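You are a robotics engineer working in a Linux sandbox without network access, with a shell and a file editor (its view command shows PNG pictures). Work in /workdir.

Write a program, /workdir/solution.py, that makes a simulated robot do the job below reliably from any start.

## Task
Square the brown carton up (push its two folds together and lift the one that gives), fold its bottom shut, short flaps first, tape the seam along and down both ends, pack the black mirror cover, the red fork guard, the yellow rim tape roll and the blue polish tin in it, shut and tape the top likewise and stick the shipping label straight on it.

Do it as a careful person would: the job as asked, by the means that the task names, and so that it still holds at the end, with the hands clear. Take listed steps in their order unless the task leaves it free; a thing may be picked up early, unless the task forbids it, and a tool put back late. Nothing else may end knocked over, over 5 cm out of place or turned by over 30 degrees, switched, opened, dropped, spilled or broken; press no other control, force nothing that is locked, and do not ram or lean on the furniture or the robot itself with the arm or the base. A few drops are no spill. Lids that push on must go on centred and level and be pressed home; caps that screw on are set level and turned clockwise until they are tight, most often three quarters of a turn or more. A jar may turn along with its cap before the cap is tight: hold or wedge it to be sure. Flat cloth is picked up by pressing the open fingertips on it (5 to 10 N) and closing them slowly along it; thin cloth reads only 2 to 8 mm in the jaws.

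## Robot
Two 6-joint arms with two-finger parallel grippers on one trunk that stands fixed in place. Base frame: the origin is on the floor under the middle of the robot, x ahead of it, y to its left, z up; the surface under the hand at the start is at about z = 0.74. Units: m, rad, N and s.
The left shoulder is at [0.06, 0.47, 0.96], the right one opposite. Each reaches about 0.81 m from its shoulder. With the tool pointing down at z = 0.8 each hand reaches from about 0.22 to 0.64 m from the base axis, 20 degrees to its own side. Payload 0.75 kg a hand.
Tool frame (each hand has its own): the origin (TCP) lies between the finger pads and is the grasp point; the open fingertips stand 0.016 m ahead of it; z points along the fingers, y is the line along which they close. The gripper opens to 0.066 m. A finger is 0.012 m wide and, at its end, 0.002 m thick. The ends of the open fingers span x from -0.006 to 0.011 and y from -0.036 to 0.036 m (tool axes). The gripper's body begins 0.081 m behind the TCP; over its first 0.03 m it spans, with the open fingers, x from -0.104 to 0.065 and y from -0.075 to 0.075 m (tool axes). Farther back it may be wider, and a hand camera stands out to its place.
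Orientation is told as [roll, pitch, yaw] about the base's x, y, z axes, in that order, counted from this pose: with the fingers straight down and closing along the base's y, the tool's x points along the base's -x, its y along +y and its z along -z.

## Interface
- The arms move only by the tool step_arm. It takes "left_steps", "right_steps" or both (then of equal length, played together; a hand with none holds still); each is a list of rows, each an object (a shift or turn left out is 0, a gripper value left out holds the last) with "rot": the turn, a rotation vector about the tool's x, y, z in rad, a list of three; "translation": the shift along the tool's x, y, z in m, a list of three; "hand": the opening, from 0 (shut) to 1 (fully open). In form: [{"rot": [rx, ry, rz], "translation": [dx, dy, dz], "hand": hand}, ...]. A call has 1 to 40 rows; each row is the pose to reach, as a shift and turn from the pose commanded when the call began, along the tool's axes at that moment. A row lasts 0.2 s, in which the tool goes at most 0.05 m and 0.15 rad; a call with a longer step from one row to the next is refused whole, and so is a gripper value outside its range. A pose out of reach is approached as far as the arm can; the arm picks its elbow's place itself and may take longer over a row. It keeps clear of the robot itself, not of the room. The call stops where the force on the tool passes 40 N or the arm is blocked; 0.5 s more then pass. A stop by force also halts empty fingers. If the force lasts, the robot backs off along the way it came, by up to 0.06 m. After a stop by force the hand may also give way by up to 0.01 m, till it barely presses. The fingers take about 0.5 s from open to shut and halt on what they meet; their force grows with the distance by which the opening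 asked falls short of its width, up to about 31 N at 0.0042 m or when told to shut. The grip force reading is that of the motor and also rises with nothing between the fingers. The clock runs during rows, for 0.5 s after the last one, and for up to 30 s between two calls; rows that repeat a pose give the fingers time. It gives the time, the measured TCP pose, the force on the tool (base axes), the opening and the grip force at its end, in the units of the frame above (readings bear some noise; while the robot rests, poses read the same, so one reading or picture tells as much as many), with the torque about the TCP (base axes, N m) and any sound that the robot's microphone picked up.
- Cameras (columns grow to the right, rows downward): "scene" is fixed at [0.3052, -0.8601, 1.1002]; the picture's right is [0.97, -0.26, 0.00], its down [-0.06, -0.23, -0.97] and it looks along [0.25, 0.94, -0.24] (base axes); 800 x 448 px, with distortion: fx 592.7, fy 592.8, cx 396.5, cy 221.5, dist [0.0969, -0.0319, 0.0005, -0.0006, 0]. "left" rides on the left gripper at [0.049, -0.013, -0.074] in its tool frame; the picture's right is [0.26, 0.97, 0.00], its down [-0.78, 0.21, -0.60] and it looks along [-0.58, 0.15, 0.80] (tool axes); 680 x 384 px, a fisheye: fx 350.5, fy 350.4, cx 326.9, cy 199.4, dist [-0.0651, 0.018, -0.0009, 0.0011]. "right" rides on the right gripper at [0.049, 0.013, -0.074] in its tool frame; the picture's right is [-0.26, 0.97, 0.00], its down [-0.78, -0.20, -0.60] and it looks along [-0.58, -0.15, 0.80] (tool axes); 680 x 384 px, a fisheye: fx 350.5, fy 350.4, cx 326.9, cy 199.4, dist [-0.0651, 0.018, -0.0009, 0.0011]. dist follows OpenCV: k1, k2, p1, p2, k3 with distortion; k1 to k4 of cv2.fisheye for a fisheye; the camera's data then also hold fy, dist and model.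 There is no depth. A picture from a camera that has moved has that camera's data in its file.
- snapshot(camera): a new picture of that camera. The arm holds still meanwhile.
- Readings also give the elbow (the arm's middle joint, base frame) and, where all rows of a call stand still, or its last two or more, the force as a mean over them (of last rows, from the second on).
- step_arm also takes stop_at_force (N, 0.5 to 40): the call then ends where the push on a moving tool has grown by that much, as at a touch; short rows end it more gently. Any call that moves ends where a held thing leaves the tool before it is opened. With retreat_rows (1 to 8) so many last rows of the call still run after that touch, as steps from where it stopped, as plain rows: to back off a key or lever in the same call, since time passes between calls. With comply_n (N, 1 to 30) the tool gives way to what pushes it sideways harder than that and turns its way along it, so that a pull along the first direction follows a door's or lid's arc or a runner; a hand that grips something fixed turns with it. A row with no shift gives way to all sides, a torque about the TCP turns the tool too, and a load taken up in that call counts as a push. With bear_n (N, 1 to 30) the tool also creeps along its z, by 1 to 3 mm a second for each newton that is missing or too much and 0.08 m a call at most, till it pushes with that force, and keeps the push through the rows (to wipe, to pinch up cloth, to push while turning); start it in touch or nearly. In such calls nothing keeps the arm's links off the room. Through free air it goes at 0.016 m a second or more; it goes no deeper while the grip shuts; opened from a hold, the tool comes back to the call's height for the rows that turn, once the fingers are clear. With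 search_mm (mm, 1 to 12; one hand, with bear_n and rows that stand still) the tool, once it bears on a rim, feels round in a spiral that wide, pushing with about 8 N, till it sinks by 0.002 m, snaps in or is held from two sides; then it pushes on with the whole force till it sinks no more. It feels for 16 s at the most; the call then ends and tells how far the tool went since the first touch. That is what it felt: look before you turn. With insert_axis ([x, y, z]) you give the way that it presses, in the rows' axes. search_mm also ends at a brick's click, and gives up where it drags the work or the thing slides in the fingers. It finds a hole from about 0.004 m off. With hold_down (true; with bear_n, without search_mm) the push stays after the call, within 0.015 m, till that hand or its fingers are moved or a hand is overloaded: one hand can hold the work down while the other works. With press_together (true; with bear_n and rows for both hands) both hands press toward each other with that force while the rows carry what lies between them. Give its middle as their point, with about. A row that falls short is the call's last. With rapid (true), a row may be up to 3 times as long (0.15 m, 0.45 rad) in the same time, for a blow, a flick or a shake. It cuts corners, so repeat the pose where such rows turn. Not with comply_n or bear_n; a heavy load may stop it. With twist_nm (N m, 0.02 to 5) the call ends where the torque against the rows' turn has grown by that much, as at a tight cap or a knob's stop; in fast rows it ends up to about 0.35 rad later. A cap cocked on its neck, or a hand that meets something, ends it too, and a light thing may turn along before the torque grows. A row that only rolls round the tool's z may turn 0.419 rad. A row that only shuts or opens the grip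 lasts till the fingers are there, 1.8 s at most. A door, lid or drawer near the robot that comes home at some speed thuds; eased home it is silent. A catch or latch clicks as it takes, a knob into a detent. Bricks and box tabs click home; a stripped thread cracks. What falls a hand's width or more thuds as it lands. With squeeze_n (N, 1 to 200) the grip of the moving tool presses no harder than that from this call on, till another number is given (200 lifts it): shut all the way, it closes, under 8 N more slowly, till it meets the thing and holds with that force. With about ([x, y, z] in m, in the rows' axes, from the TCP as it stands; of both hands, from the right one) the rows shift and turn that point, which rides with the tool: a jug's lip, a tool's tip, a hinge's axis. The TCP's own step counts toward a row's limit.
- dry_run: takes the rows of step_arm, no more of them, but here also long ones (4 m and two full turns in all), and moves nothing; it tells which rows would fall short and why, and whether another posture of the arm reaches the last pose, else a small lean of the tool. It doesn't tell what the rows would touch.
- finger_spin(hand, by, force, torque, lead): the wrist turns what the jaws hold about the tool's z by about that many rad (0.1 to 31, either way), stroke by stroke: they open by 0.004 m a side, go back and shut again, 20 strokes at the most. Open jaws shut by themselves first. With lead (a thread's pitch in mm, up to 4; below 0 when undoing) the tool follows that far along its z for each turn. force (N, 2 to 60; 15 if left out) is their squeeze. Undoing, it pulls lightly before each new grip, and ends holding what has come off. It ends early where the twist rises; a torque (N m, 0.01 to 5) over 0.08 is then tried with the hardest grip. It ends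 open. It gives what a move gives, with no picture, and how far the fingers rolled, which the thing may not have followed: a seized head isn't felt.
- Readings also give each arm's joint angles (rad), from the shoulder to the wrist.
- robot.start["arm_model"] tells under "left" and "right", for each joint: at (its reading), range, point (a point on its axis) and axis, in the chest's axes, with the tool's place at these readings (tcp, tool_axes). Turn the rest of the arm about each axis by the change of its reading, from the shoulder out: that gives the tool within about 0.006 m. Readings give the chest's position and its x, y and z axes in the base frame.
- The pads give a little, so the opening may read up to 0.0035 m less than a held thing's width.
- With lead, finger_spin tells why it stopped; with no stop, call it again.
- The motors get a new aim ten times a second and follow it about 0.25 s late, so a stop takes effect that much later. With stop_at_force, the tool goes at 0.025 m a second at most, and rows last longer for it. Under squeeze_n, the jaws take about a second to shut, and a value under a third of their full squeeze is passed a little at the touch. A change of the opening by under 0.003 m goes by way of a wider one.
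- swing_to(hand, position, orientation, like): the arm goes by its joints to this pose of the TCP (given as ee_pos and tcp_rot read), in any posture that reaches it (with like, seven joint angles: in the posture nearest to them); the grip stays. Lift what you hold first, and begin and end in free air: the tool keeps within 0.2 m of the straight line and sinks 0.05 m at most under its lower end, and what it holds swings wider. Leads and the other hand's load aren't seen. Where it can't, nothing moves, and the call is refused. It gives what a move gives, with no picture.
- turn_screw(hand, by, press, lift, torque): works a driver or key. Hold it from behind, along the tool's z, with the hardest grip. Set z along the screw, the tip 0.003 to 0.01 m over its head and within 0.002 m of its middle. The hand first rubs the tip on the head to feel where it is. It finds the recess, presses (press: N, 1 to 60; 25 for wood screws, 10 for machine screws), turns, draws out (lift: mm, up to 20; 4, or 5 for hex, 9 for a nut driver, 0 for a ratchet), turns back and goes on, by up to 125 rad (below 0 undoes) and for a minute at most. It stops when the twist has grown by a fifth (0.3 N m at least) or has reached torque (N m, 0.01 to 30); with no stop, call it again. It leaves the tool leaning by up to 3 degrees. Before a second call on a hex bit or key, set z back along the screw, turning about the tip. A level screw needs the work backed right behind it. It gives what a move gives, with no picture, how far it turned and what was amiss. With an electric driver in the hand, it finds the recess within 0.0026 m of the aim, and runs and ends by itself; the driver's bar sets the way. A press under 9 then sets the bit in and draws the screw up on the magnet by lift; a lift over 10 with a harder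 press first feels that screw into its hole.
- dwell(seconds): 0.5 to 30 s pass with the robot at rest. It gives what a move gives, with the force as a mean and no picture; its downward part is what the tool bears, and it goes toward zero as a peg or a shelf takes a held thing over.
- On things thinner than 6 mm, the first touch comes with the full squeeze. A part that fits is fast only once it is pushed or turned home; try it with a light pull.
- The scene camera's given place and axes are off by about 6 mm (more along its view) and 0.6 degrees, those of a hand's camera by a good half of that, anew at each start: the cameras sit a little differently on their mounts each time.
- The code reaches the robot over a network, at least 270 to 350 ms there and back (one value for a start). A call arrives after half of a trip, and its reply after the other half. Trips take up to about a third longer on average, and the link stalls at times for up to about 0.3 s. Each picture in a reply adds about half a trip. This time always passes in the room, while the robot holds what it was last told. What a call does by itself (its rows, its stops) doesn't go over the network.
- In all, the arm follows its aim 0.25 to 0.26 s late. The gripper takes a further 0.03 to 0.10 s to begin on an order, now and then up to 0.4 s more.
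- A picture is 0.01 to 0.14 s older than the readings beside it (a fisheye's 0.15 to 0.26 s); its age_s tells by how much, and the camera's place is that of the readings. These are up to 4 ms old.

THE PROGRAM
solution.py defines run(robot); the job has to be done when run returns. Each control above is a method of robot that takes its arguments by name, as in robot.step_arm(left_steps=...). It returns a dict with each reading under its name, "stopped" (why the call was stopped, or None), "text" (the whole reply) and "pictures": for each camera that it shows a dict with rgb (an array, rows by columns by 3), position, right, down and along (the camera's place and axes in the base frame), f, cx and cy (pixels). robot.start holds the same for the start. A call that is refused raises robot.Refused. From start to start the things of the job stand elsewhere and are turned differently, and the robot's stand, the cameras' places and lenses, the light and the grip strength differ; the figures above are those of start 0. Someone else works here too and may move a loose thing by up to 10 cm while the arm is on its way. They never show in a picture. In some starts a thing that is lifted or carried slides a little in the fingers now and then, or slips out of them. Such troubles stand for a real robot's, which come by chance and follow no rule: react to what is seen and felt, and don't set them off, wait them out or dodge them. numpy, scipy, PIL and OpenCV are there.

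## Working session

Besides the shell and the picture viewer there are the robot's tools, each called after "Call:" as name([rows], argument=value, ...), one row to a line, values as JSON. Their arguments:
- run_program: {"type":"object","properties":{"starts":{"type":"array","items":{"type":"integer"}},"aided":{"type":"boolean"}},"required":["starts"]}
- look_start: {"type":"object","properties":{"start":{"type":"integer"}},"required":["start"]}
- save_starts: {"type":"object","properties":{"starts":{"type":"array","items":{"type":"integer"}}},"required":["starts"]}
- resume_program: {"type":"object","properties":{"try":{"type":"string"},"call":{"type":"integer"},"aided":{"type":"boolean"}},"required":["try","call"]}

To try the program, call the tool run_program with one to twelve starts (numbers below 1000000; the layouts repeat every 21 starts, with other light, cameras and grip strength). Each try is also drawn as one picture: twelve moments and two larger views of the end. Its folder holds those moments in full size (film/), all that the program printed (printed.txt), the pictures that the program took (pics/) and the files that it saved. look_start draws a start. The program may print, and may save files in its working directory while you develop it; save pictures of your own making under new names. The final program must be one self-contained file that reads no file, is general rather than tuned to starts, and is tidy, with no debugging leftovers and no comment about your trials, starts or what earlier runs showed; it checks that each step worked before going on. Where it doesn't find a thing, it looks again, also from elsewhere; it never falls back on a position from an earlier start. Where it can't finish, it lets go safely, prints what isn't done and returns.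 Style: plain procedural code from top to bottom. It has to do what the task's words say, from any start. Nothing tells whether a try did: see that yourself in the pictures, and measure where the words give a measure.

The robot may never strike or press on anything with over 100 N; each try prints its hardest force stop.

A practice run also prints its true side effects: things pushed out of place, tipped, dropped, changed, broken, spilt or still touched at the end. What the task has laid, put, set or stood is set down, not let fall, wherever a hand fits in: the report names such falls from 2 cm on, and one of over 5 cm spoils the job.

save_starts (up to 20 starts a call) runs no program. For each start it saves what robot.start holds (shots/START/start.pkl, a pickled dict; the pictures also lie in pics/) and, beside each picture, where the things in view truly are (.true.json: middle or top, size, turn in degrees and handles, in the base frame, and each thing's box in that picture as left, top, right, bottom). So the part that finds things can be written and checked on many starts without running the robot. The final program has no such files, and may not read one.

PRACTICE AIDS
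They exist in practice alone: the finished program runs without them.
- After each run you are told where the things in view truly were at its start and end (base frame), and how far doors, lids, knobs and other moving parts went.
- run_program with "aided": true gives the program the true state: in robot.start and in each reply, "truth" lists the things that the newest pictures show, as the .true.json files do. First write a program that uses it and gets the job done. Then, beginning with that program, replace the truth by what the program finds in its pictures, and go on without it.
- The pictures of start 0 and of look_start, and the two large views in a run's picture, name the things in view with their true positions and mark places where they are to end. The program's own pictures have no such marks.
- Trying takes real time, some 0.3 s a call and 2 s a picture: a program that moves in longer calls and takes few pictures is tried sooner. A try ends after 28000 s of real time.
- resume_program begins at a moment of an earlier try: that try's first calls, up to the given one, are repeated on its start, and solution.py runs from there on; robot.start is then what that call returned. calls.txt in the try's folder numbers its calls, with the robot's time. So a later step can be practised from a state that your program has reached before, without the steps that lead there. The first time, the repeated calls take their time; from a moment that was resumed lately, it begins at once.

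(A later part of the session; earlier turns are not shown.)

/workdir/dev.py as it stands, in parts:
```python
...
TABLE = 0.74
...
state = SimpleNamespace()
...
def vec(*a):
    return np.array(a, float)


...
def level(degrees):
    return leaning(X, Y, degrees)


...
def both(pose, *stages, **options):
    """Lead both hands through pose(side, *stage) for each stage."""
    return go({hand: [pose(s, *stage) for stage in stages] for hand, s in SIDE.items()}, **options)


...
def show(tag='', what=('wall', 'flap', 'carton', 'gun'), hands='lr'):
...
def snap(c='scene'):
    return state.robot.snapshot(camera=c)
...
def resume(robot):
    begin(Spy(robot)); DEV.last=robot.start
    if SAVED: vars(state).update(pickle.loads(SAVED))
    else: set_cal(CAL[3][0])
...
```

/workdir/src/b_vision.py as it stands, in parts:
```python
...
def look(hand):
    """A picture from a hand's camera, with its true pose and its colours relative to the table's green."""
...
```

```bash
cd /workdir; cat src/z_dev.py trace.py mk lg ed.py exp.py
```

```text
# ================= DEV ONLY
import builtins, pickle, time
np.set_printoptions(precision=3, suppress=True, linewidth=170)
LOG = open('log.txt', 'w') if __name__ != 'dev' else None
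def log(*a):
    builtins.print(*a, file=LOG, flush=True)
DEV = SimpleNamespace(n=0, verbose=True, pics=[], servo=[])
class Spy:
    def __init__(self, robot): self.r = robot; self.start = robot.start; self.Refused = robot.Refused
    def __getattr__(self, name):
        def call(**kw):
            r = getattr(self.r, name)(**kw); DEV.n += 1; DEV.last = r
            keep={k:v for k,v in vars(state).items() if k not in ('robot','reply') and not k.startswith('view')}
            pickle.dump(keep,open('state_%d.pkl'%(BASE+DEV.n),'wb'))
            extra = [l for l in r['text'].split('\n') if not l.startswith(('t:', 'left_', 'right_', 'chest', 'left joints', 'right joints', 'taken', 'stops so far'))]
            if getattr(DEV,'quiet',0): extra=[l for l in extra if not l.startswith('heard')]
            if extra and name != 'snapshot': log('   !! #%d' % (BASE+DEV.n), extra)
            return r
        return call
def truth(r=None):
    return {t['name'].replace('brown carton ', ''): t for t in (r or DEV.last).get('truth', [])}
def show(tag='', what=('wall', 'flap', 'carton', 'gun'), hands='lr'):
    out = []
    for n, t in sorted(truth().items()):
        if not any(w in n for w in what) or "leaflet" in n: continue
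        if 'now' in t: out.append('%s %d' % (''.join(w[0] for w in n.split()).upper(), t['now']))
        else: out.append('%s %s y%d t%s' % (n.split()[-1], t.get('centre', t.get('top')), t['yaw'], t.get('tilt')))
    hs = []
    for h in SIDE:
        if h[0] in hands: hs.append('%s e%s F%s w%.0f' % (h[0].upper(), ((where(h)[0] - aim(h)[0]) * 1000).round(0).astype(int), np.round(state.reply[h + '_ft_force']).astype(int), width(h) * 1000))
    log('#%d %s' % (BASE+DEV.n, tag), ' '.join(hs), '|', ', '.join(out))
def snap(c='scene'):
    return state.robot.snapshot(camera=c)
def set_cal(cal):
    for h in SIDE:
        a = state.arm[h]; a.offset, a.mount = np.radians(cal[h][:6]), np.array(cal[h][6:]) / 1000; a.target = a.target + a.offset
def get_cal():
    return {h: np.r_[np.degrees(state.arm[h].offset), state.arm[h].mount * 1000].round(2).tolist() for h in SIDE}

_play=play
def play(c,g,o):
    r=_play(c,g,o)
    if r:
        for h in c:
            a=state.arm[h]; DEV.servo.append((h,read_joints(h),inverse(h,a.command,a.target),a.way.copy(),np.r_[state.reply[h+'_ft_force'],state.reply[h+'_moment']]))
        pickle.dump(DEV.servo,open('servo.pkl','wb'))
    return r
_look=look
def look(hand):
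    v=_look(hand); DEV.pics.append(dict(n=DEV.n,hand=hand,pose=v.pose,joints=v.joints,lens={k:x for k,x in v.lens.items()},truth=DEV.last.get('truth',[]),white=state.white[hand],hands={h:where(h) for h in SIDE},widths={h:width(h) for h in SIDE}))
    pickle.dump(DEV.pics[-1],open('view%03d.pkl'%DEV.n,'wb'))
    return v
def load_view(f):
    d=pickle.load(open(f,'rb')); v=SimpleNamespace(**d)
    v.rgb = cv2.GaussianBlur(v.lens["rgb"].astype(np.float32), (0, 0), 0.8)
    logs = np.log(cv2.GaussianBlur(v.rgb, (0, 0), 0.9) + 4)
    v.tone = (np.dstack([logs[..., 0] - logs[..., 1], logs[..., 2] - logs[..., 1], logs[..., 1]])-v.white).astype(np.float32)
    v.T={t['name'].replace('brown carton ', ''): t for t in v.truth}
    return v
def cs(d): return np.cos(np.radians(d)),np.sin(np.radians(d))
def theta():
    T=truth()
    for n in ('right wall','left wall'):
        if n in T: return T[n]['now']
    return 180-T['back wall']['now'] if 'back wall' in T else -1
def tips(opening):
    return np.array([[x,s*(0.033*opening+t),0.016] for x in(-0.001,0.0094) for s in(1,-1) for t in (0,0.002)])
def onfloor(point,R,p,opening):
    """point above p, lowest fingertip corner at p's height"""
    pose=placed(point,R,p); low=(tips(opening)@R.T)[:,2].min()+pose[0][2]
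    return pose[0]+Z*(p[2]-low),R

SAVED=None; BASE=0
def resume(robot):
    begin(Spy(robot)); DEV.last=robot.start
    if SAVED: vars(state).update(pickle.loads(SAVED))
    else: set_cal(CAL[3][0])
def compliance(hand,q=None):
    q=state.arm[hand].target if q is None else q
    p=forward(hand,q)[0]; J=np.array([forward(hand,q+1e-5*e)[0]-p for e in np.eye(6)]).T/1e-5
    return J@np.diag(1/STIFFNESS)@J.T

# ================= DEV tracing
def _fmt(x):
    if isinstance(x,SimpleNamespace):
        if hasattr(x,'flaps'): return 'box(%s a%.1f sk%.1f fl%s)'%(x.at[:2].round(4),x.angle,x.skew,x.flaps.round().astype(int))
        if hasattr(x,'handle'): return 'gun(%s a%.1f)'%(x.at[:2].round(4),x.angle)
        if hasattr(x,'length'): return 'patch(%s h%.1f %.0fx%.0f)'%(x.at[:2].round(4),heading(x.along),x.length*1000,x.width*1000)
        return 'ns'
    if isinstance(x,tuple): return '('+', '.join(map(_fmt,x))+')'
    if isinstance(x,np.ndarray): return str(x.round(4)).replace('\n','')
    if isinstance(x,float): return '%.3f'%x
    return str(x)[:80]
def _tr(words):
    out=[]
    for n,t in sorted(truth().items()):
        if not any(w in n for w in words) or 'leaflet' in n: continue
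        if 'now' in t: out.append('%s %d'%(''.join(w[0] for w in n.split()).upper(),t['now']))
        else: out.append('%s %s y%.1f t%s'%(n.split()[-1],np.array(t.get('centre',t.get('top'))),t['yaw'],t.get('tilt')))
    return ', '.join(out)
DEV.depth=0
def trace(name,words=None,enter=False,snapshot=False):
    f=globals()[name]
    def g(*a,**k):
        if enter: log('  '*DEV.depth+'> #%d t%.0f %s'%(BASE+DEV.n,DEV.last.get('t',0),name), *[x for x in a if isinstance(x,str)])
        DEV.depth+=1
        try: r=f(*a,**k)
        finally: DEV.depth-=1
        if snapshot and getattr(DEV,'snaps',0): snap()
        log('  '*DEV.depth+'< #%d %s = %s'%(BASE+DEV.n,name,_fmt(r)), '| '+_tr(words) if words else '')
        return r
    globals()[name]=g
BOX=('wall','flap','carton')
for _n in ('square_up','turn_to','splay','fold_flaps','tape_seam','turn_over','pack','stick_label','lay_tape','take_gun','pack_one','let_go'): trace(_n,enter=True)
for _n in ('calibrate','find_standing','find_lying','fit_lying'): trace(_n,BOX)
for _n in ('choose_places','stand_up','overbend','fold_short_flaps','fold_long_flaps','is_taped','shows_tape','still_there','take_label','return_gun','fit_shape','agreement','give','fit_arms'): trace(_n)
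trace('seek',('gun','cover','guard','roll','tin','label')); 
_sight_gun=sight_gun
def sight_gun(frame):
    r=_sight_gun(frame); t=truth().get('tape gun') or next((t for n,t in truth().items() if 'gun' in n),None)
    if r: log('      held',(r[0]*1000).round(1),'rot',np.degrees(rotvec(r[1]@settled_grip()[1].T)).round(1), t and {k:t[k] for k in t if k in ('centre','yaw','tilt','axes')})
    return r
_go=go
def go(ways,*a,**k):
    r=_go(ways,*a,**k)
    if not r or max(map(lag,ways))>0.008: log('  '*DEV.depth+'  ~ #%d'%(BASE+DEV.n),r,' '.join('%s e%s F%s'%(h[0].upper(),((where(h)[0]-aim(h)[0])*1000).round().astype(int),np.round(state.reply[h+'_ft_force']).astype(int)) for h in ways))
    return r
def roller_true():
    T=truth(); t=T.get('red tape gun'); b=T.get('brown carton')
    if b: DEV.carton=b
    b=getattr(DEV,'carton',None)
    if not t or not b or t['centre'][2]<0.8: return ''
    p,R=where('right'); c=np.array(t['centre']); v=unit(c-np.array(t['handles'][0]))
    b0=R[:,1]*np.sign(R[:,1]@v); hub=unit(np.cross(v,b0)); a=turn(hub,-10.5)@v
    Rg=np.column_stack([a,np.cross(hub,a),hub]); at=R.T@a; r=c+Rg@GUN_ROLLER
    d=level(158+wrap(b['yaw']-158,180)); n=np.cross(d,Z); w=np.array(b['centre']); m=w-n*0.0768*np.sign((w-state.box.at)@n); m[2]=state.box.at[2]+CARD/2
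    return 'roller d%.0f n%.0f z%.0f el%.1f tilt%.1f box%s/%.0f'%(((r-m)@d+0.1085)*1e3,(r-m)@n*1e3,(r-m)[2]*1e3,np.degrees(np.arctan2(at[0],at[2])),np.degrees(np.arcsin(hub[2])),m[:2].round(3),heading(d))
_move=move
def move(hand,*a,**k):
    r=_move(hand,*a,**k)
    if hand=='right' and state.box and holds_gun() and width('right')<0.03 and roller_true(): log('      #%d'%(BASE+DEV.n),roller_true())
    return r
_touch=touch_table
def touch_table(place):
    r=_touch(place); log('  touch',{h:round(1000*tip_height(h,q+state.arm[h].offset),1) for h,q in r.items()},get_cal()); return r
_both=both
def both(pose,*a,**k):
    r=_both(pose,*a,**k)
    if pose.__name__ in getattr(DEV,'watch',()): show('   '+pose.__name__+str([x for x in a[-1] if np.isscalar(x)]),('right wall','left wall','back wall','flap','carton'))
    return r
_choose=choose_places
def choose_places(place):
    state.site=_choose(place); return state.site
whole=run
#!/bin/bash
# ./mk [run call]
cd /workdir; cat src/[a-y]*.py src/z_dev.py > dev.py; cat dev.py trace.py exp.py > solution.py
if [ -n "$1" ]; then python3 - $1 $2 >> solution.py <<'PY'
import sys,glob
f=glob.glob('runs/%s*/state_%s.pkl'%tuple(sys.argv[1:3]))
print('BASE=%s'%sys.argv[2])
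if f: print('SAVED=%r'%open(f[0],'rb').read())
else: print('no saved state',file=sys.stderr)
PY
fi
python3 -m py_compile solution.py
#!/bin/bash
d=$(ls -d /workdir/runs/* | sort -t/ -k4 -n | tail -1); [ -n "$2" ] && d=$(ls -d /workdir/runs/$2*|tail -1); echo $d; cat $d/log.txt | sed 's/[A-Z][BT]F -\?0, //g; s/BW [0-9]*, //; s/LW [0-9]*, //' | cut -c1-${1:-200}; tail -15 $d/printed.txt
def edit(p,*pairs):
    p='/workdir/'+p
    s=open(p).read()
    for a,b in zip(pairs[::2],pairs[1::2]):
        assert s.count(a)>=1,(p,a)
        s=s.replace(a,b)
    open(p,'w').write(s)
def swap(p,start,end,new):
    p='/workdir/'+p
    s=open(p).read(); a=s.index(start); b=s.index(end,a+1) if end else len(s)
    open(p,'w').write(s[:a]+new+s[b:])
def run(robot):
    DEV.last=robot.start; DEV.watch=('fold_pose','long_flap_pose')
    begin(Spy(robot)); state.gun_home=None
    place=calibrate(); log(get_cal())
    stand,site=choose_places(place)
    try: box=square_up(place,stand)
    except Trouble as t: print(t)
```

```bash
cd /workdir; ls runs | tail -12; for r in 056_start9 056_start11 056_start0; do ./lg 210 $r | grep -v "agreement\|fit_shape" | head -32; done
```

```text
053_start3
054_start3
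055_start0
055_start11
055_start4
055_start6
056_start0
056_start1
056_start11
056_start16
056_start5
056_start9
/workdir/runs/056_start9
  < #35 fit_arms = [ 0.471  0.044 78.412] 
  touch {'left': np.float64(-0.0), 'right': np.float64(-0.5)} {'left': [0.19, -0.08, 0.17, -0.63, -1.58, -0.89, 0.6, -0.5, -0.03, -3.05, -1.62, 1.32], 'right': [0.38, 0.35, -0.38, -0.91, -0.98, 2.75, -0.66, 0.3
  < #40 fit_arms = [ 0.47   0.044 78.408] 
< #40 calibrate = [ 0.47   0.044 78.408] | carton [0.483 0.118 0.742] y-102.0 t0, RW 2
{'left': [0.23, -0.08, 0.17, -0.62, -1.58, -0.87, 0.6, -0.48, -0.03, -2.85, -1.67, 1.42], 'right': [0.38, 0.25, -0.26, -0.91, -0.99, 2.73, -0.71, 0.34, 2.92, 5.18, -4.87, -2.34]}
< #40 choose_places = ([ 0.36  0.02 90.  ], [  0.362  -0.02  158.   ]) 
> #40 t76 square_up
#41    fold_pose[np.float64(2.0), 0, 0.04, 0.015] L e[-3  0 -6] F[ 5 -2 -3] w50 R e[ 0  0 -3] F[ 5  3 -3] w50 | carton [0.483, 0.118, 0.742] y-102 t0, RW 2
    < #43 fit_lying = [ 0.47   0.044 78.407  2.413] | carton [0.483 0.118 0.742] y-102.0 t0, RW 2
#44    fold_pose[np.float64(2.0), 0, 0, 0.015] L e[-3  0  0] F[-3  2 10] w50 R e[-2 -2 -3] F[-4 -2  2] w50 | carton [0.483, 0.118, 0.742] y-102 t0, RW 2
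#45    fold_pose[np.float64(2.0), 6] L e[-2  1  1] F[-3  9  6] w50 R e[ 0 -1  0] F[ -5 -10   0] w50 | carton [0.485, 0.122, 0.743] y-102 t0, RW 2
#46    fold_pose[30, 8] L e[2 3 0] F[ 0 10  0] w50 R e[ 1 -2 -4] F[ -2 -11  -1] w50 | carton [0.486, 0.109, 0.744] y-103 t1, FBF 1, RW 29
    < #46 give = -0.004 
  < #49 stand_up = True 
      ~ #50 True L e[4 5 2] F[-4 12  5] R e[ 2 -6 -7] F[ -6 -14   0]
   !! #52 ['heard: thud']
  < #53 overbend = None 
  < #72 find_standing = None | carton [0.308 0.043 0.742] y-84.0 t0, RTF 1, RW 84
    < #77 fit_lying = None | carton [0.308 0.043 0.742] y-84.0 t0, RTF 1, RW 84
    < #77 fit_lying = None | carton [0.308 0.043 0.742] y-84.0 t0, RTF 1, RW 84
    < #77 fit_lying = None | carton [0.308 0.043 0.742] y-84.0 t0, RTF 1, RW 84
    < #82 fit_lying = None | carton [0.308 0.043 0.742] y-84.0 t0, FBF 1, RW 84
    < #82 fit_lying = None | carton [0.308 0.043 0.742] y-84.0 t0, FBF 1, RW 84
    < #82 fit_lying = None | carton [0.308 0.043 0.742] y-84.0 t0, FBF 1, RW 84
    < #87 fit_lying = None | carton [0.308 0.043 0.742] y-84.0 t0, RTF 1, RW 84
    < #87 fit_lying = None | carton [0.308 0.043 0.742] y-84.0 t0, RTF 1, RW 84
    < #87 fit_lying = None | carton [0.308 0.043 0.742] y-84.0 t0, RTF 1, RW 84
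  < #87 find_lying = None | carton [0.308 0.043 0.742] y-84.0 t0, RTF 1, RW 84
the carton was lost while it was squared up
/workdir/runs/056_start11
    ~ #29 True R e[ 0 -1 -9] F[ 3  6 -1]
  < #35 fit_arms = [ 0.302  0.105 90.838] 
  touch {'left': np.float64(-0.1), 'right': np.float64(0.3)} {'left': [1.05, 0.38, -0.58, -2.54, -0.52, 1.41, 1.01, -1.54, 1.83, 3.49, -3.46, -1.53], 'right': [-0.53, -0.03, -0.39, 1.82, 0.61, 0.27, 0.93, -1.49
  < #40 fit_arms = [ 0.302  0.105 90.843] 
< #40 calibrate = [ 0.302  0.105 90.843] | carton [0.299 0.18  0.742] y-89.0 t0, RW 2
{'left': [1.0, 0.35, -0.56, -2.55, -0.52, 1.38, 1.0, -1.57, 1.86, 3.21, -3.39, -1.74], 'right': [-0.54, 0.05, -0.48, 1.81, 0.61, 0.26, 0.95, -1.5, 4.05, -1.59, -4.89, -6.43]}
< #40 choose_places = ([ 0.36  0.02 90.  ], [  0.362  -0.02  158.   ]) 
> #40 t76 square_up
#41    fold_pose[np.float64(2.0), 0, 0.04, 0.015] L e[0 3 0] F[ 3 -1 -3] w50 R e[ 1  1 -1] F[ 4  4 -3] w50 | carton [0.299, 0.18, 0.742] y-89 t0, RW 2
    < #43 fit_lying = [ 0.302  0.104 90.59   2.498] | carton [0.299 0.18  0.742] y-89.0 t0, RW 2
#44    fold_pose[np.float64(2.0), 0, 0, 0.015] L e[-3  3  0] F[-6  8 19] w49 R e[-1 -2 -1] F[-2 -4  3] w50 | carton [0.299, 0.18, 0.742] y-89 t0, RW 2
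#45    fold_pose[np.float64(2.0), 6] L e[-1  3  0] F[-4 14  7] w49 R e[0 3 2] F[ 2 -6 -1] w50 | carton [0.3, 0.188, 0.742] y-90 t0, RW 2
      ~ #46 True L e[-4 -7  1] F[-1  0  2] R e[-11  12   0] F[ 0  0 -3]
#46    fold_pose[30, 8] L e[-4 -7  1] F[-1  0  2] w50 R e[-11  12   0] F[ 0  0 -3] w50 | carton [0.3, 0.163, 0.742] y-89 t0, LBF -1, RW 2
    < #46 give = 0.018 
  < #47 stand_up = False 
    < #53 fit_lying = [ 0.303  0.089 90.43   2.743] | carton [0.3   0.163 0.742] y-89.0 t0, LBF -1, RBF 0
  < #53 find_lying = [ 0.303  0.089 90.43   2.743] | carton [0.3   0.163 0.742] y-89.0 t0, LBF -1, RBF 0
#56    fold_pose[np.float64(2.742586032061177), 0, 0.04, 0.015] L e[-3  3 -2] F[ 1 -1  1] w50 R e[0 0 2] F[-1  1  1] w50 | carton [0.3, 0.163, 0.742] y-89 t0, LBF -1, RBF 0
    < #58 fit_lying = [ 0.304  0.087 91.467  2.45 ] | carton [0.3   0.163 0.742] y-89.0 t0, LBF -1, RW 2
#59    fold_pose[np.float64(2.742586032061177), 0, 0, 0.015] L e[-3  4  0] F[-11  12  26] w48 R e[-1 -3 -1] F[-3 -3  2] w50 | carton [0.3, 0.163, 0.742] y-89 t0, LBF -1, RW 2
      ~ #60 True L e[0 1 1] F[-2  9  3] R e[-2  8  5] F[ 0 -6  1]
#60    fold_pose[np.float64(2.742586032061177), 6] L e[0 1 1] F[-2  9  3] w50 R e[-2  8  5] F[ 0 -6  1] w50 | carton [0.304, 0.17, 0.742] y-90 t0, LBF -1, RW 2
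      ~ #61 True L e[ -2 -11   4] F[0 0 5] R e[-9 11  0] F[ 1 -2 -3]
#61    fold_pose[30, 8] L e[ -2 -11   4] F[0 0 5] w50 R e[-9 11  0] F[ 1 -2 -3] w50 | carton [0.304, 0.151, 0.742] y-90 t0, LBF -1, RW 2
    < #61 give = 0.022 
  < #62 stand_up = False 
    < #68 fit_lying = [ 0.304  0.077 89.902  3.462] | carton [0.304 0.151 0.742] y-90.0 t0, LBF -1, RW 2
  < #68 find_lying = [ 0.304  0.077 89.902  3.462] | carton [0.304 0.151 0.742] y-90.0 t0, LBF -1, RW 2
#71    fold_pose[np.float64(3.4618752815457303), 0, 0.04, 0.015] L e[-2  1 -2] F[ 1 -1  2] w50 R e[1 0 0] F[0 0 1] w50 | carton [0.304, 0.151, 0.742] y-90 t0, LBF -1, RW 2
    < #73 fit_lying = [ 0.306  0.076 89.839  2.419] | carton [0.304 0.151 0.742] y-90.0 t0, LBF -1, RW 2
/workdir/runs/056_start0
    ~ #16 True L e[-2  0 -8] F[ 8 -8  1]
  < #35 fit_arms = [  0.451   0.061 109.758] 
  touch {'left': np.float64(-0.3), 'right': np.float64(-0.2)} {'left': [-0.92, 0.28, -0.47, 0.53, 2.45, 4.14, -3.47, -1.17, 1.36, -7.1, -0.93, -1.93], 'right': [-0.12, -0.07, -0.05, 1.93, -1.5, 2.86, 0.22, -2.1
  < #40 fit_arms = [  0.45    0.061 109.756] 
< #40 calibrate = [  0.45    0.061 109.756] | carton [0.426 0.128 0.742] y-71.0 t0, RW 2
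{'left': [-0.92, 0.21, -0.4, 0.54, 2.43, 4.13, -3.5, -1.19, 1.4, -7.16, -0.66, -2.09], 'right': [-0.11, -0.09, -0.03, 1.93, -1.5, 2.86, 0.2, -2.1, -0.67, -2.6, -8.4, 2.93]}
< #40 choose_places = ([  0.37   0.02 100.  ], [  0.37  -0.02 158.  ]) 
> #40 t80 square_up
#41    fold_pose[np.float64(2.0), 0, 0.04, 0.015] L e[-1  0 -3] F[ 4 -1 -4] w50 R e[-2 -1 -7] F[ 6  5 -3] w50 | carton [0.426, 0.128, 0.742] y-71 t0, RW 2
    < #43 fit_lying = [  0.45    0.06  110.052   2.362] | carton [0.426 0.128 0.742] y-71.0 t0, RW 2
#44    fold_pose[np.float64(2.0), 0, 0, 0.015] L e[-4  1  1] F[-7  5 17] w49 R e[-2 -2 -2] F[-7 -2  2] w50 | carton [0.426, 0.128, 0.742] y-71 t0, RW 2
#45    fold_pose[np.float64(2.0), 6] L e[1 0 1] F[-2  8  1] w50 R e[ 1 -2  0] F[ -2 -12   1] w50 | carton [0.428, 0.133, 0.742] y-71 t0, RW 2
   !! #46 ['stopped in row 6 (right hand): the arm was blocked (hand on something outside); the commanded pose is now the measured one']
      ~ #46 False L e[0 0 0] F[2 0 0] R e[0 0 0] F[-2 -2  1]
#46    fold_pose[30, 8] L e[0 0 0] F[2 0 0] w50 R e[0 0 0] F[-2 -2  1] w50 | carton [0.429, 0.131, 0.745] y-71 t1, RW 5
  < #47 stand_up = False 
    < #54 fit_lying = [  0.452   0.063 109.927   2.352] | carton [0.428 0.13  0.742] y-71.0 t0, RW 2
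  < #54 find_lying = [  0.452   0.063 109.927   2.352] | carton [0.428 0.13  0.742] y-71.0 t0, RW 2
#57    fold_pose[np.float64(2.3524148341997937), 0, 0.04, 0.015] L e[ 0  1 -2] F[ 1 -1  2] w50 R e[ 2 -2 -1] F[1 1 1] w50 | carton [0.428, 0.13, 0.742] y-71 t0, RW 2
    < #59 fit_lying = [  0.452   0.062 110.129   2.314] | carton [0.428 0.13  0.742] y-71.0 t0, RW 2
#60    fold_pose[np.float64(2.3524148341997937), 0, 0, 0.015] L e[-2  2  0] F[-5  3 14] w49 R e[ 0 -2  0] F[-5 -2  2] w50 | carton [0.428, 0.13, 0.742] y-71 t0, RW 2
#61    fold_pose[np.float64(2.3524148341997937), 6] L e[1 2 2] F[-5 10  2] w50 R e[0 0 0] F[ -5 -13   1] w50 | carton [0.427, 0.137, 0.743] y-71 t0, RW 2
   !! #62 ['stopped in row 6 (right hand): the arm was blocked (hand on something outside); the commanded pose is now the measured one']
      ~ #62 False L e[0 0 0] F[1 0 0] R e[0 0 0] F[-2 -1  2]
#62    fold_pose[30, 8] L e[0 0 0] F[1 0 0] w50 R e[0 0 0] F[-2 -1  2] w50 | carton [0.428, 0.134, 0.744] y-71 t1, RW 5
  < #63 stand_up = False 
    < #70 fit_lying = [  0.452   0.066 110.098   2.47 ] | carton [0.428 0.133 0.742] y-71.0 t0, RW 2
  < #70 find_lying = [  0.452   0.066 110.098   2.47 ] | carton [0.428 0.133 0.742] y-71.0 t0, RW 2
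#73    fold_pose[np.float64(2.470454886809681), 0, 0.04, 0.015] L e[-1  1 -1] F[ 0 -1  2] w50 R e[ 1 -1  0] F[1 0 2] w50 | carton [0.428, 0.133, 0.742] y-71 t0, RW 2
    < #75 fit_lying = [  0.451   0.065 110.329   2.417] | carton [0.428 0.133 0.742] y-71.0 t0, RW 2
#76    fold_pose[np.float64(2.470454886809681), 0, 0, 0.015] L e[-2  3  0] F[-5  6 14] w49 R e[ 2 -1  1] F[-1 -1  2] w50 | carton [0.428, 0.133, 0.742] y-71 t0, RW 2
```

```bash
cd /workdir; cat > exp.py <<'E'
def run(robot):
    resume(robot); state.views=[]
    place=vec(0.47,0.044,78.408,2); stand=vec(0.36,0.02,90)
    W=('right wall','left wall','back wall','front wall','carton')
    show('start',W); snap()
    lifted = vec(place[0], place[1], TABLE + 0.08) - 0.018 * level(place[2] - 90)
    high = vec(stand[0], stand[1], TABLE + 0.2)
    tipping = [(high, stand[2], 60 + a / 3, a, 35 - a / 6, 5) for a in range(15, 91, 15)]
    for st in [(lifted, place[2], 45, 0, 55, 6),(high, stand[2], 60, 0, 35, 6)]+tipping+[(vec(stand[0], stand[1], TABLE + 0.146), stand[2], 90, 90, 20, 4)]:
        both(corner_pose,st,pace=0.015); show(str(st[2:]),W); snap(); look('left'); look('right')
E
./mk 056_start9 46; tail -8 runs/056_start9/calls.txt | cut -c1-150; sed -n 44,54p runs/056_start9/calls.txt | cut -c1-200
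```

```text
80 162.7 s step_arm
81 163.1 s snapshot
82 163.6 s snapshot
83 167.2 s swing_to
84 169.8 s swing_to
85 171.2 s step_arm
86 171.5 s snapshot
87 172.0 s snapshot
44 83.7 s step_arm
45 85.3 s step_arm
46 88.6 s step_arm
47 90.9 s step_arm
48 97.8 s step_arm
49 99.6 s step_arm
50 101.7 s step_arm
51 117.5 s dwell
52 120.8 s step_arm
53 122.0 s step_arm
54 123.4 s step_arm
```

Call:
resume_program(try="056_start9", call=46, aided=true)

```text
start 9: the program ran to its end; ended at 118 s after 37 calls; force stops 0; side effects: carton is still touched; carton back is still touched; carton left is still touched; picture: runs/057_start9/film.png
truly, at the start (base frame, m): black mirror cover middle [0.297, 0.239, 0.755], turned 155.0 degrees; brown carton inside top [0.44, 0.128, 0.818], turned -102.0 degrees; red fork guard middle [0.406, 0.431, 0.753], turned -61.0 degrees; yellow rim tape roll middle [0.465, 0.293, 0.75], turned 30.0 degrees; blue polish tin middle [0.556, 0.283, 0.754], turned 104.0 degrees; shipping label middle [0.621, -0.235, 0.815], turned -85.0 degrees; brown carton left bottom flap middle [0.406, 0.165, 0.748], turned to 0.0 degrees (shut 90.0, open 0.0); brown carton back bottom flap middle [0.366, -0.01, 0.751], turned to 0.0 degrees (shut 90.0, open 0.0); brown carton front bottom flap middle [0.396, 0.137, 0.742], turned to 0.0 degrees (shut 90.0, open 0.0); brown carton left wall middle [0.489, 0.148, 0.748], turned to 2.0 degrees (shut 90.0, open 0.0); brown carton back wall middle [0.453, -0.028, 0.751], turned to 178.0 degrees (shut 90.0, open 0.0); brown carton left top flap middle [0.573, 0.13, 0.748], turned to 0.0 degrees (shut 90.0, open 0.0); brown carton back top flap middle [0.54, -0.047, 0.751], turned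 to 0.0 degrees (shut 90.0, open 0.0); red tape gun middle [0.382, -0.307, 0.769], turned 25.0 degrees; brown carton front top flap middle [0.57, 0.1, 0.742], turned to 0.0 degrees (shut 90.0, open 0.0)
truly, at the end (base frame, m): brown carton middle [0.283, 0.061, 0.866], turned -130.0 degrees; black mirror cover middle [0.297, 0.239, 0.755], turned 155.0 degrees; brown carton inside top [0.342, 0.011, 0.911], turned -130.0 degrees; yellow rim tape roll middle [0.465, 0.293, 0.75], turned 30.0 degrees; blue polish tin middle [0.556, 0.283, 0.754], turned 104.0 degrees; shipping label middle [0.621, -0.235, 0.815], turned -85.0 degrees; brown carton left wall middle [0.416, 0.1, 0.866], turned to 96.8 degrees (shut 90.0, open 0.0); brown carton right wall middle [0.279, -0.064, 0.866], turned to 96.8 degrees (shut 90.0, open 0.0); brown carton left bottom flap middle [0.416, 0.1, 0.951], turned to 0.0 degrees (shut 90.0, open 0.0); brown carton back wall middle [0.411, -0.024, 0.866], turned to 83.2 degrees (shut 90.0, open 0.0); brown carton right bottom flap middle [0.279, -0.063, 0.951], turned to 0.3 degrees (shut 90.0, open 0.0); brown carton back bottom flap middle [0.411, -0.024, 0.955], turned to 0.0 degrees (shut 90.0, open 0.0); brown carton left top flap middle [0.416, 0.1, 0.782], turned to 0.0 degrees (shut 90.0, open 0.0); brown carton front bottom flap middle [0.284, 0.06, 0.955], turned to 1.3 degrees (shut 90.0, open 0.0); brown carton right top flap middle [0.278, -0.063, 0.782], turned to -0.0 degrees (shut 90.0, open 0.0); brown carton back top flap middle [0.412, -0.024, 0.778], turned to -0.3 degrees (shut 90.0, open 0.0)
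truly, parts that move: brown carton left bottom flap turns from 90 (shut) to 0 (open) degrees: 0 at the start, 0 to 0 on the way, 0 at the end; brown carton back bottom flap turns from 90 (shut) to 0 (open) degrees: 0 at the start, 0 to 0 on the way, 0 at the end; brown carton front bottom flap turns from 90 (shut) to 0 (open) degrees: 0 at the start, 0 to 2.2 on the way, 1.3 at the end; brown carton left wall turns from 90 (shut) to 0 (open) degrees: 2 at the start, 2 to 100.1 on the way, 96.8 at the end; brown carton back wall turns from 90 (shut) to 0 (open) degrees: 178 at the start, 79.9 to 178 on the way, 83.2 at the end; brown carton left top flap turns from 90 (shut) to 0 (open) degrees: 0 at the start, 0 to 0 on the way, 0 at the end; brown carton back top flap turns from 90 (shut) to 0 (open) degrees: 0 at the start, -0.3 to 0 on the way, -0.3 at the end; brown carton front top flap turns from 90 (shut) to 0 (open) degrees: 0 at the start, 0 to 0 on the way, 0 at the end
```

```bash
cd /workdir; ./lg 220; ls runs/057_start9/pics | head -40; cat mont.py
```

```text
/workdir/runs/057_start9
#46 start L e[2 3 0] F[ 1 10  1] w50 R e[ 1 -2 -4] F[ -3 -11   0] w50 | LW 29
#48 (45, 0, 55, 6) L e[-2 -1 -4] F[ 6  6 -1] w50 R e[ 3 -1  1] F[ 3 -4  0] w50 | carton [0.483, 0.105, 0.778] y-102 t20, LW 52
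  ~ #52 True L e[-3 -6  0] F[ 5  0 -2] R e[-5  7  0] F[ 4  0 -2]
#52 (60, 0, 35, 6) L e[-3 -6  0] F[ 5  0 -2] w50 R e[-5  7  0] F[ 4  0 -2] w50 | carton [0.376, 0.075, 0.887] y-90 t30, RW 73
#56 (65.0, 15, 32.5, 5) L e[-3 -5 -1] F[-4  3 -1] w50 R e[-4  6  0] F[-5 -4  0] w50 | carton [0.364, 0.074, 0.88] y-98 t35, RW 76
#60 (70.0, 30, 30.0, 5) L e[-3 -5 -1] F[-5  3  0] w50 R e[-5  5  0] F[-5 -4  1] w50 | carton [0.345, 0.071, 0.877] y-107 t46, RW 80
#64 (75.0, 45, 27.5, 5) L e[-4 -5 -1] F[-4  3  1] w50 R e[-5  5  0] F[-5 -3  1] w50 | carton [0.327, 0.069, 0.879] y-116 t58, RW 85
#68 (80.0, 60, 25.0, 5) L e[-4 -5 -1] F[-4  3  1] w50 R e[-5  6  0] F[-5 -3  1] w50 | carton [0.309, 0.066, 0.886] y-122 t71, RW 90
#72 (85.0, 75, 22.5, 5) L e[-4 -4 -2] F[-3  2  1] w50 R e[-4  5 -1] F[-2 -3  1] w50 | carton [0.295, 0.058, 0.872] y-129 t82, RW 95
#76 (90.0, 90, 20.0, 5) L e[-5 -5 -1] F[0 1 1] w50 R e[-4  5 -1] F[ 2 -2  2] w50 | carton [0.281, 0.054, 0.884] y-130 t89, RW 100
#80 (90, 90, 20, 4) L e[-4 -4  1] F[-4  2  3] w50 R e[-3  4  2] F[-4 -4  3] w50 | carton [0.283, 0.061, 0.866] y-130 t90, RW 97
061_scene.json
061_scene.png
063_scene.json
063_scene.png
064_left.json
064_left.png
065_right.json
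065_right.png
067_scene.json
067_scene.png
068_left.json
068_left.png
069_right.json
069_right.png
071_scene.json
071_scene.png
072_left.json
072_left.png
073_right.json
073_right.png
075_scene.json
075_scene.png
076_left.json
076_left.png
077_right.json
077_right.png
079_scene.json
079_scene.png
080_left.json
080_left.png
081_right.json
081_right.png
083_scene.json
083_scene.png
084_left.json
084_left.png
085_right.json
085_right.png
087_scene.json
087_scene.png
import sys,cv2,numpy as np
def mont(files,out,cols=3,w=None,labels=None):
    ims=[cv2.imread(f) if isinstance(f,str) else f for f in files]
    if w: ims=[cv2.resize(i,(w,int(i.shape[0]*w/i.shape[1])),interpolation=cv2.INTER_AREA if w<i.shape[1] else cv2.INTER_CUBIC) for i in ims]
    H=max(i.shape[0] for i in ims);W=max(i.shape[1] for i in ims)
    rows=(len(ims)+cols-1)//cols
    M=np.zeros((rows*H,cols*W,3),np.uint8)
    for k,i in enumerate(ims):
        y,x=k//cols*H,k%cols*W
        M[y:y+i.shape[0],x:x+i.shape[1]]=i
        l=labels[k] if labels else (files[k].split('/')[-1][:-4] if isinstance(files[k],str) else str(k))
        cv2.putText(M,str(l),(x+4,y+16),0,0.5,(0,255,255),1)
    cv2.imwrite(out,M)
if __name__=='__main__':
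    mont(sys.argv[4:],sys.argv[1],int(sys.argv[2]),int(sys.argv[3]) or None)
```

```bash
cd /workdir; P=runs/057_start9/pics; python3 mont.py tmp/m.png 3 600 $P/067_scene.png $P/068_left.png $P/069_right.png $P/087_scene.png $P/088_left.png $P/089_right.png
```

```text
(no output)
```

View /workdir/tmp/m.png

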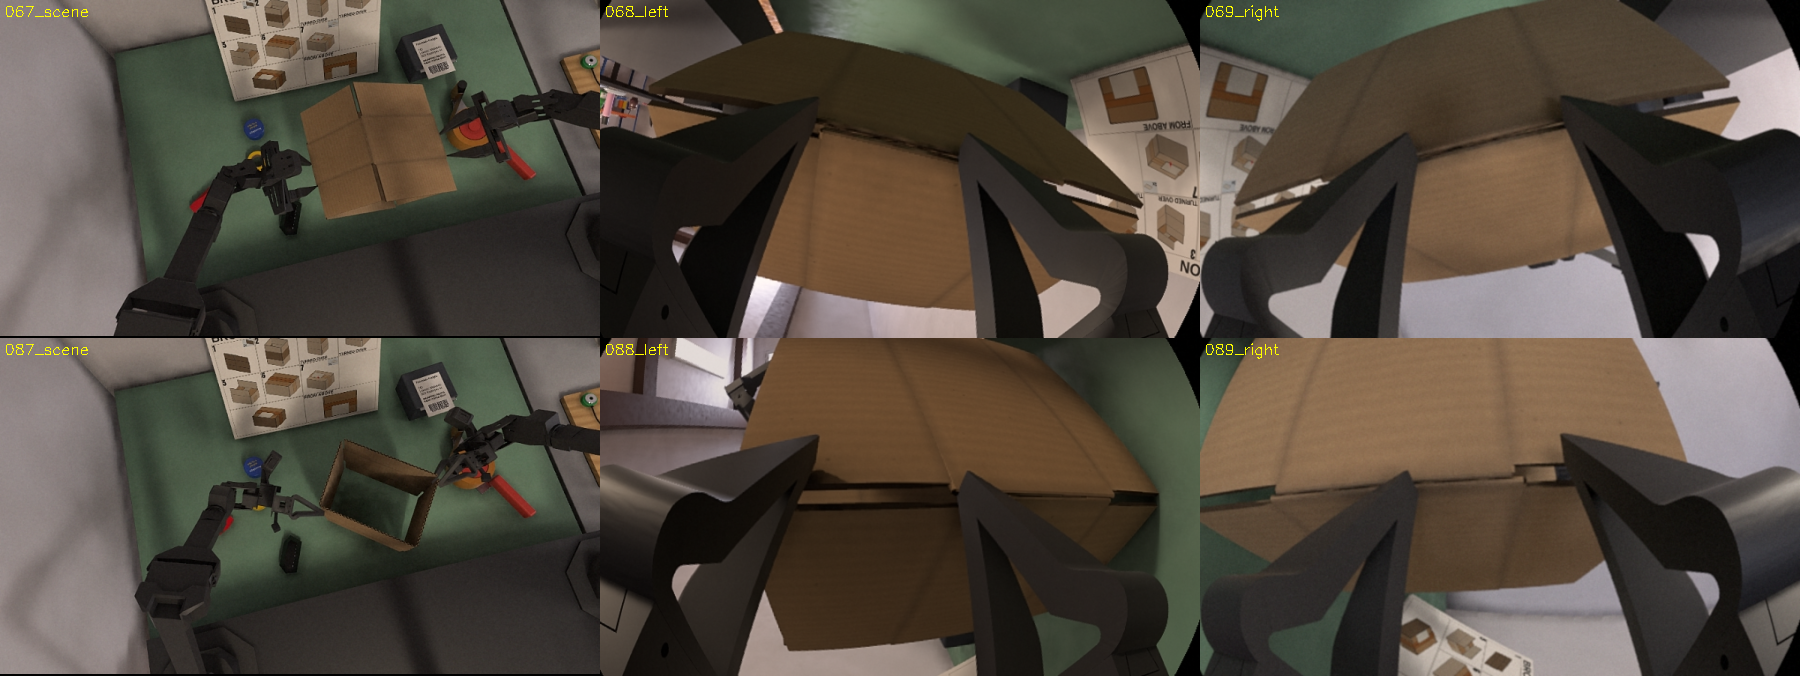

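```bash
cd /workdir; cat > exp.py <<'E'
def run(robot):
    resume(robot); state.views=[]
    W=('right wall','left wall','back wall','front wall','carton')
    snap(); show('start',W); look('left'); look('right')
E
./mk 056_start9 48
```

```text
(no output)
```

Call:
resume_program(try="056_start9", call=48, aided=true)

```text
start 9: the program ran to its end; ended at 99 s after 3 calls; force stops 0; side effects: carton is still touched; carton right is still touched; carton left is still touched; carton back bottom is still touched; picture: runs/058_start9/film.png
truly, at the start (base frame, m): black mirror cover middle [0.297, 0.239, 0.755], turned 155.0 degrees; brown carton inside top [0.44, 0.128, 0.818], turned -102.0 degrees; red fork guard middle [0.406, 0.431, 0.753], turned -61.0 degrees; yellow rim tape roll middle [0.465, 0.293, 0.75], turned 30.0 degrees; blue polish tin middle [0.556, 0.283, 0.754], turned 104.0 degrees; shipping label middle [0.621, -0.235, 0.815], turned -85.0 degrees; brown carton left bottom flap middle [0.406, 0.165, 0.748], turned to 0.0 degrees (shut 90.0, open 0.0); brown carton back bottom flap middle [0.366, -0.01, 0.751], turned to 0.0 degrees (shut 90.0, open 0.0); brown carton front bottom flap middle [0.396, 0.137, 0.742], turned to 0.0 degrees (shut 90.0, open 0.0); brown carton left wall middle [0.489, 0.148, 0.748], turned to 2.0 degrees (shut 90.0, open 0.0); brown carton back wall middle [0.453, -0.028, 0.751], turned to 178.0 degrees (shut 90.0, open 0.0); brown carton left top flap middle [0.573, 0.13, 0.748], turned to 0.0 degrees (shut 90.0, open 0.0); brown carton back top flap middle [0.54, -0.047, 0.751], turned to 0.0 degrees (shut 90.0, open 0.0); red tape gun middle [0.382, -0.307, 0.769], turned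 25.0 degrees; brown carton front top flap middle [0.57, 0.1, 0.742], turned to 0.0 degrees (shut 90.0, open 0.0)
truly, at the end (base frame, m): brown carton middle [0.306, 0.053, 0.877], turned -114.0 degrees; black mirror cover middle [0.297, 0.239, 0.755], turned 155.0 degrees; brown carton inside top [0.329, 0.008, 0.95], turned -114.0 degrees; red fork guard middle [0.406, 0.431, 0.753], turned -61.0 degrees; blue polish tin middle [0.556, 0.283, 0.754], turned 104.0 degrees; shipping label middle [0.621, -0.235, 0.815], turned -85.0 degrees; brown carton left wall middle [0.4, 0.107, 0.96], turned to 95.3 degrees (shut 90.0, open 0.0); brown carton right wall middle [0.32, -0.072, 0.876], turned to 95.3 degrees (shut 90.0, open 0.0); brown carton right bottom flap middle [0.266, -0.078, 0.941], turned to 0.9 degrees (shut 90.0, open 0.0); brown carton left bottom flap middle [0.347, 0.1, 1.026], turned to 0.0 degrees (shut 90.0, open 0.0); brown carton left top flap middle [0.454, 0.114, 0.895], turned to 0.0 degrees (shut 90.0, open 0.0); brown carton back wall middle [0.414, -0.018, 0.959], turned to 84.7 degrees (shut 90.0, open 0.0); brown carton back bottom flap middle [0.358, -0.025, 1.028], turned to 0.0 degrees (shut 90.0, open 0.0); brown carton right top flap middle [0.374, -0.065, 0.811], turned to 0.3 degrees (shut 90.0, open 0.0); brown carton front bottom flap middle [0.25, 0.046, 0.946], turned to 1.2 degrees (shut 90.0, open 0.0); brown carton front top flap middle [0.363, 0.059, 0.809], turned to 2.3 degrees (shut 90.0, open 0.0)
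truly, parts that move: brown carton left bottom flap turns from 90 (shut) to 0 (open) degrees: 0 at the start, 0 to 0 on the way, 0 at the end; brown carton back bottom flap turns from 90 (shut) to 0 (open) degrees: 0 at the start, 0 to 0 on the way, 0 at the end; brown carton front bottom flap turns from 90 (shut) to 0 (open) degrees: 0 at the start, 0 to 1.2 on the way, 1.2 at the end; brown carton left wall turns from 90 (shut) to 0 (open) degrees: 2 at the start, 2 to 95.3 on the way, 95.3 at the end; brown carton back wall turns from 90 (shut) to 0 (open) degrees: 178 at the start, 84.7 to 178 on the way, 84.7 at the end; brown carton left top flap turns from 90 (shut) to 0 (open) degrees: 0 at the start, 0 to 0 on the way, 0 at the end; brown carton back top flap turns from 90 (shut) to 0 (open) degrees: 0 at the start, 0 to 0 on the way, 0 at the end; brown carton front top flap turns from 90 (shut) to 0 (open) degrees: 0 at the start, 0 to 2.3 on the way, 2.3 at the end
```

```bash
cd /workdir; ./lg 220; P=runs/058_start9/pics; python3 mont.py tmp/m.png 3 600 $(ls $P/*.png | tail -3)
```

```text
/workdir/runs/058_start9
#49 start L e[-3 -3 -1] F[2 2 3] w50 R e[-3  4 -1] F[ 1 -2  2] w50 | carton [0.306, 0.053, 0.877] y-114 t60, RW 95
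```

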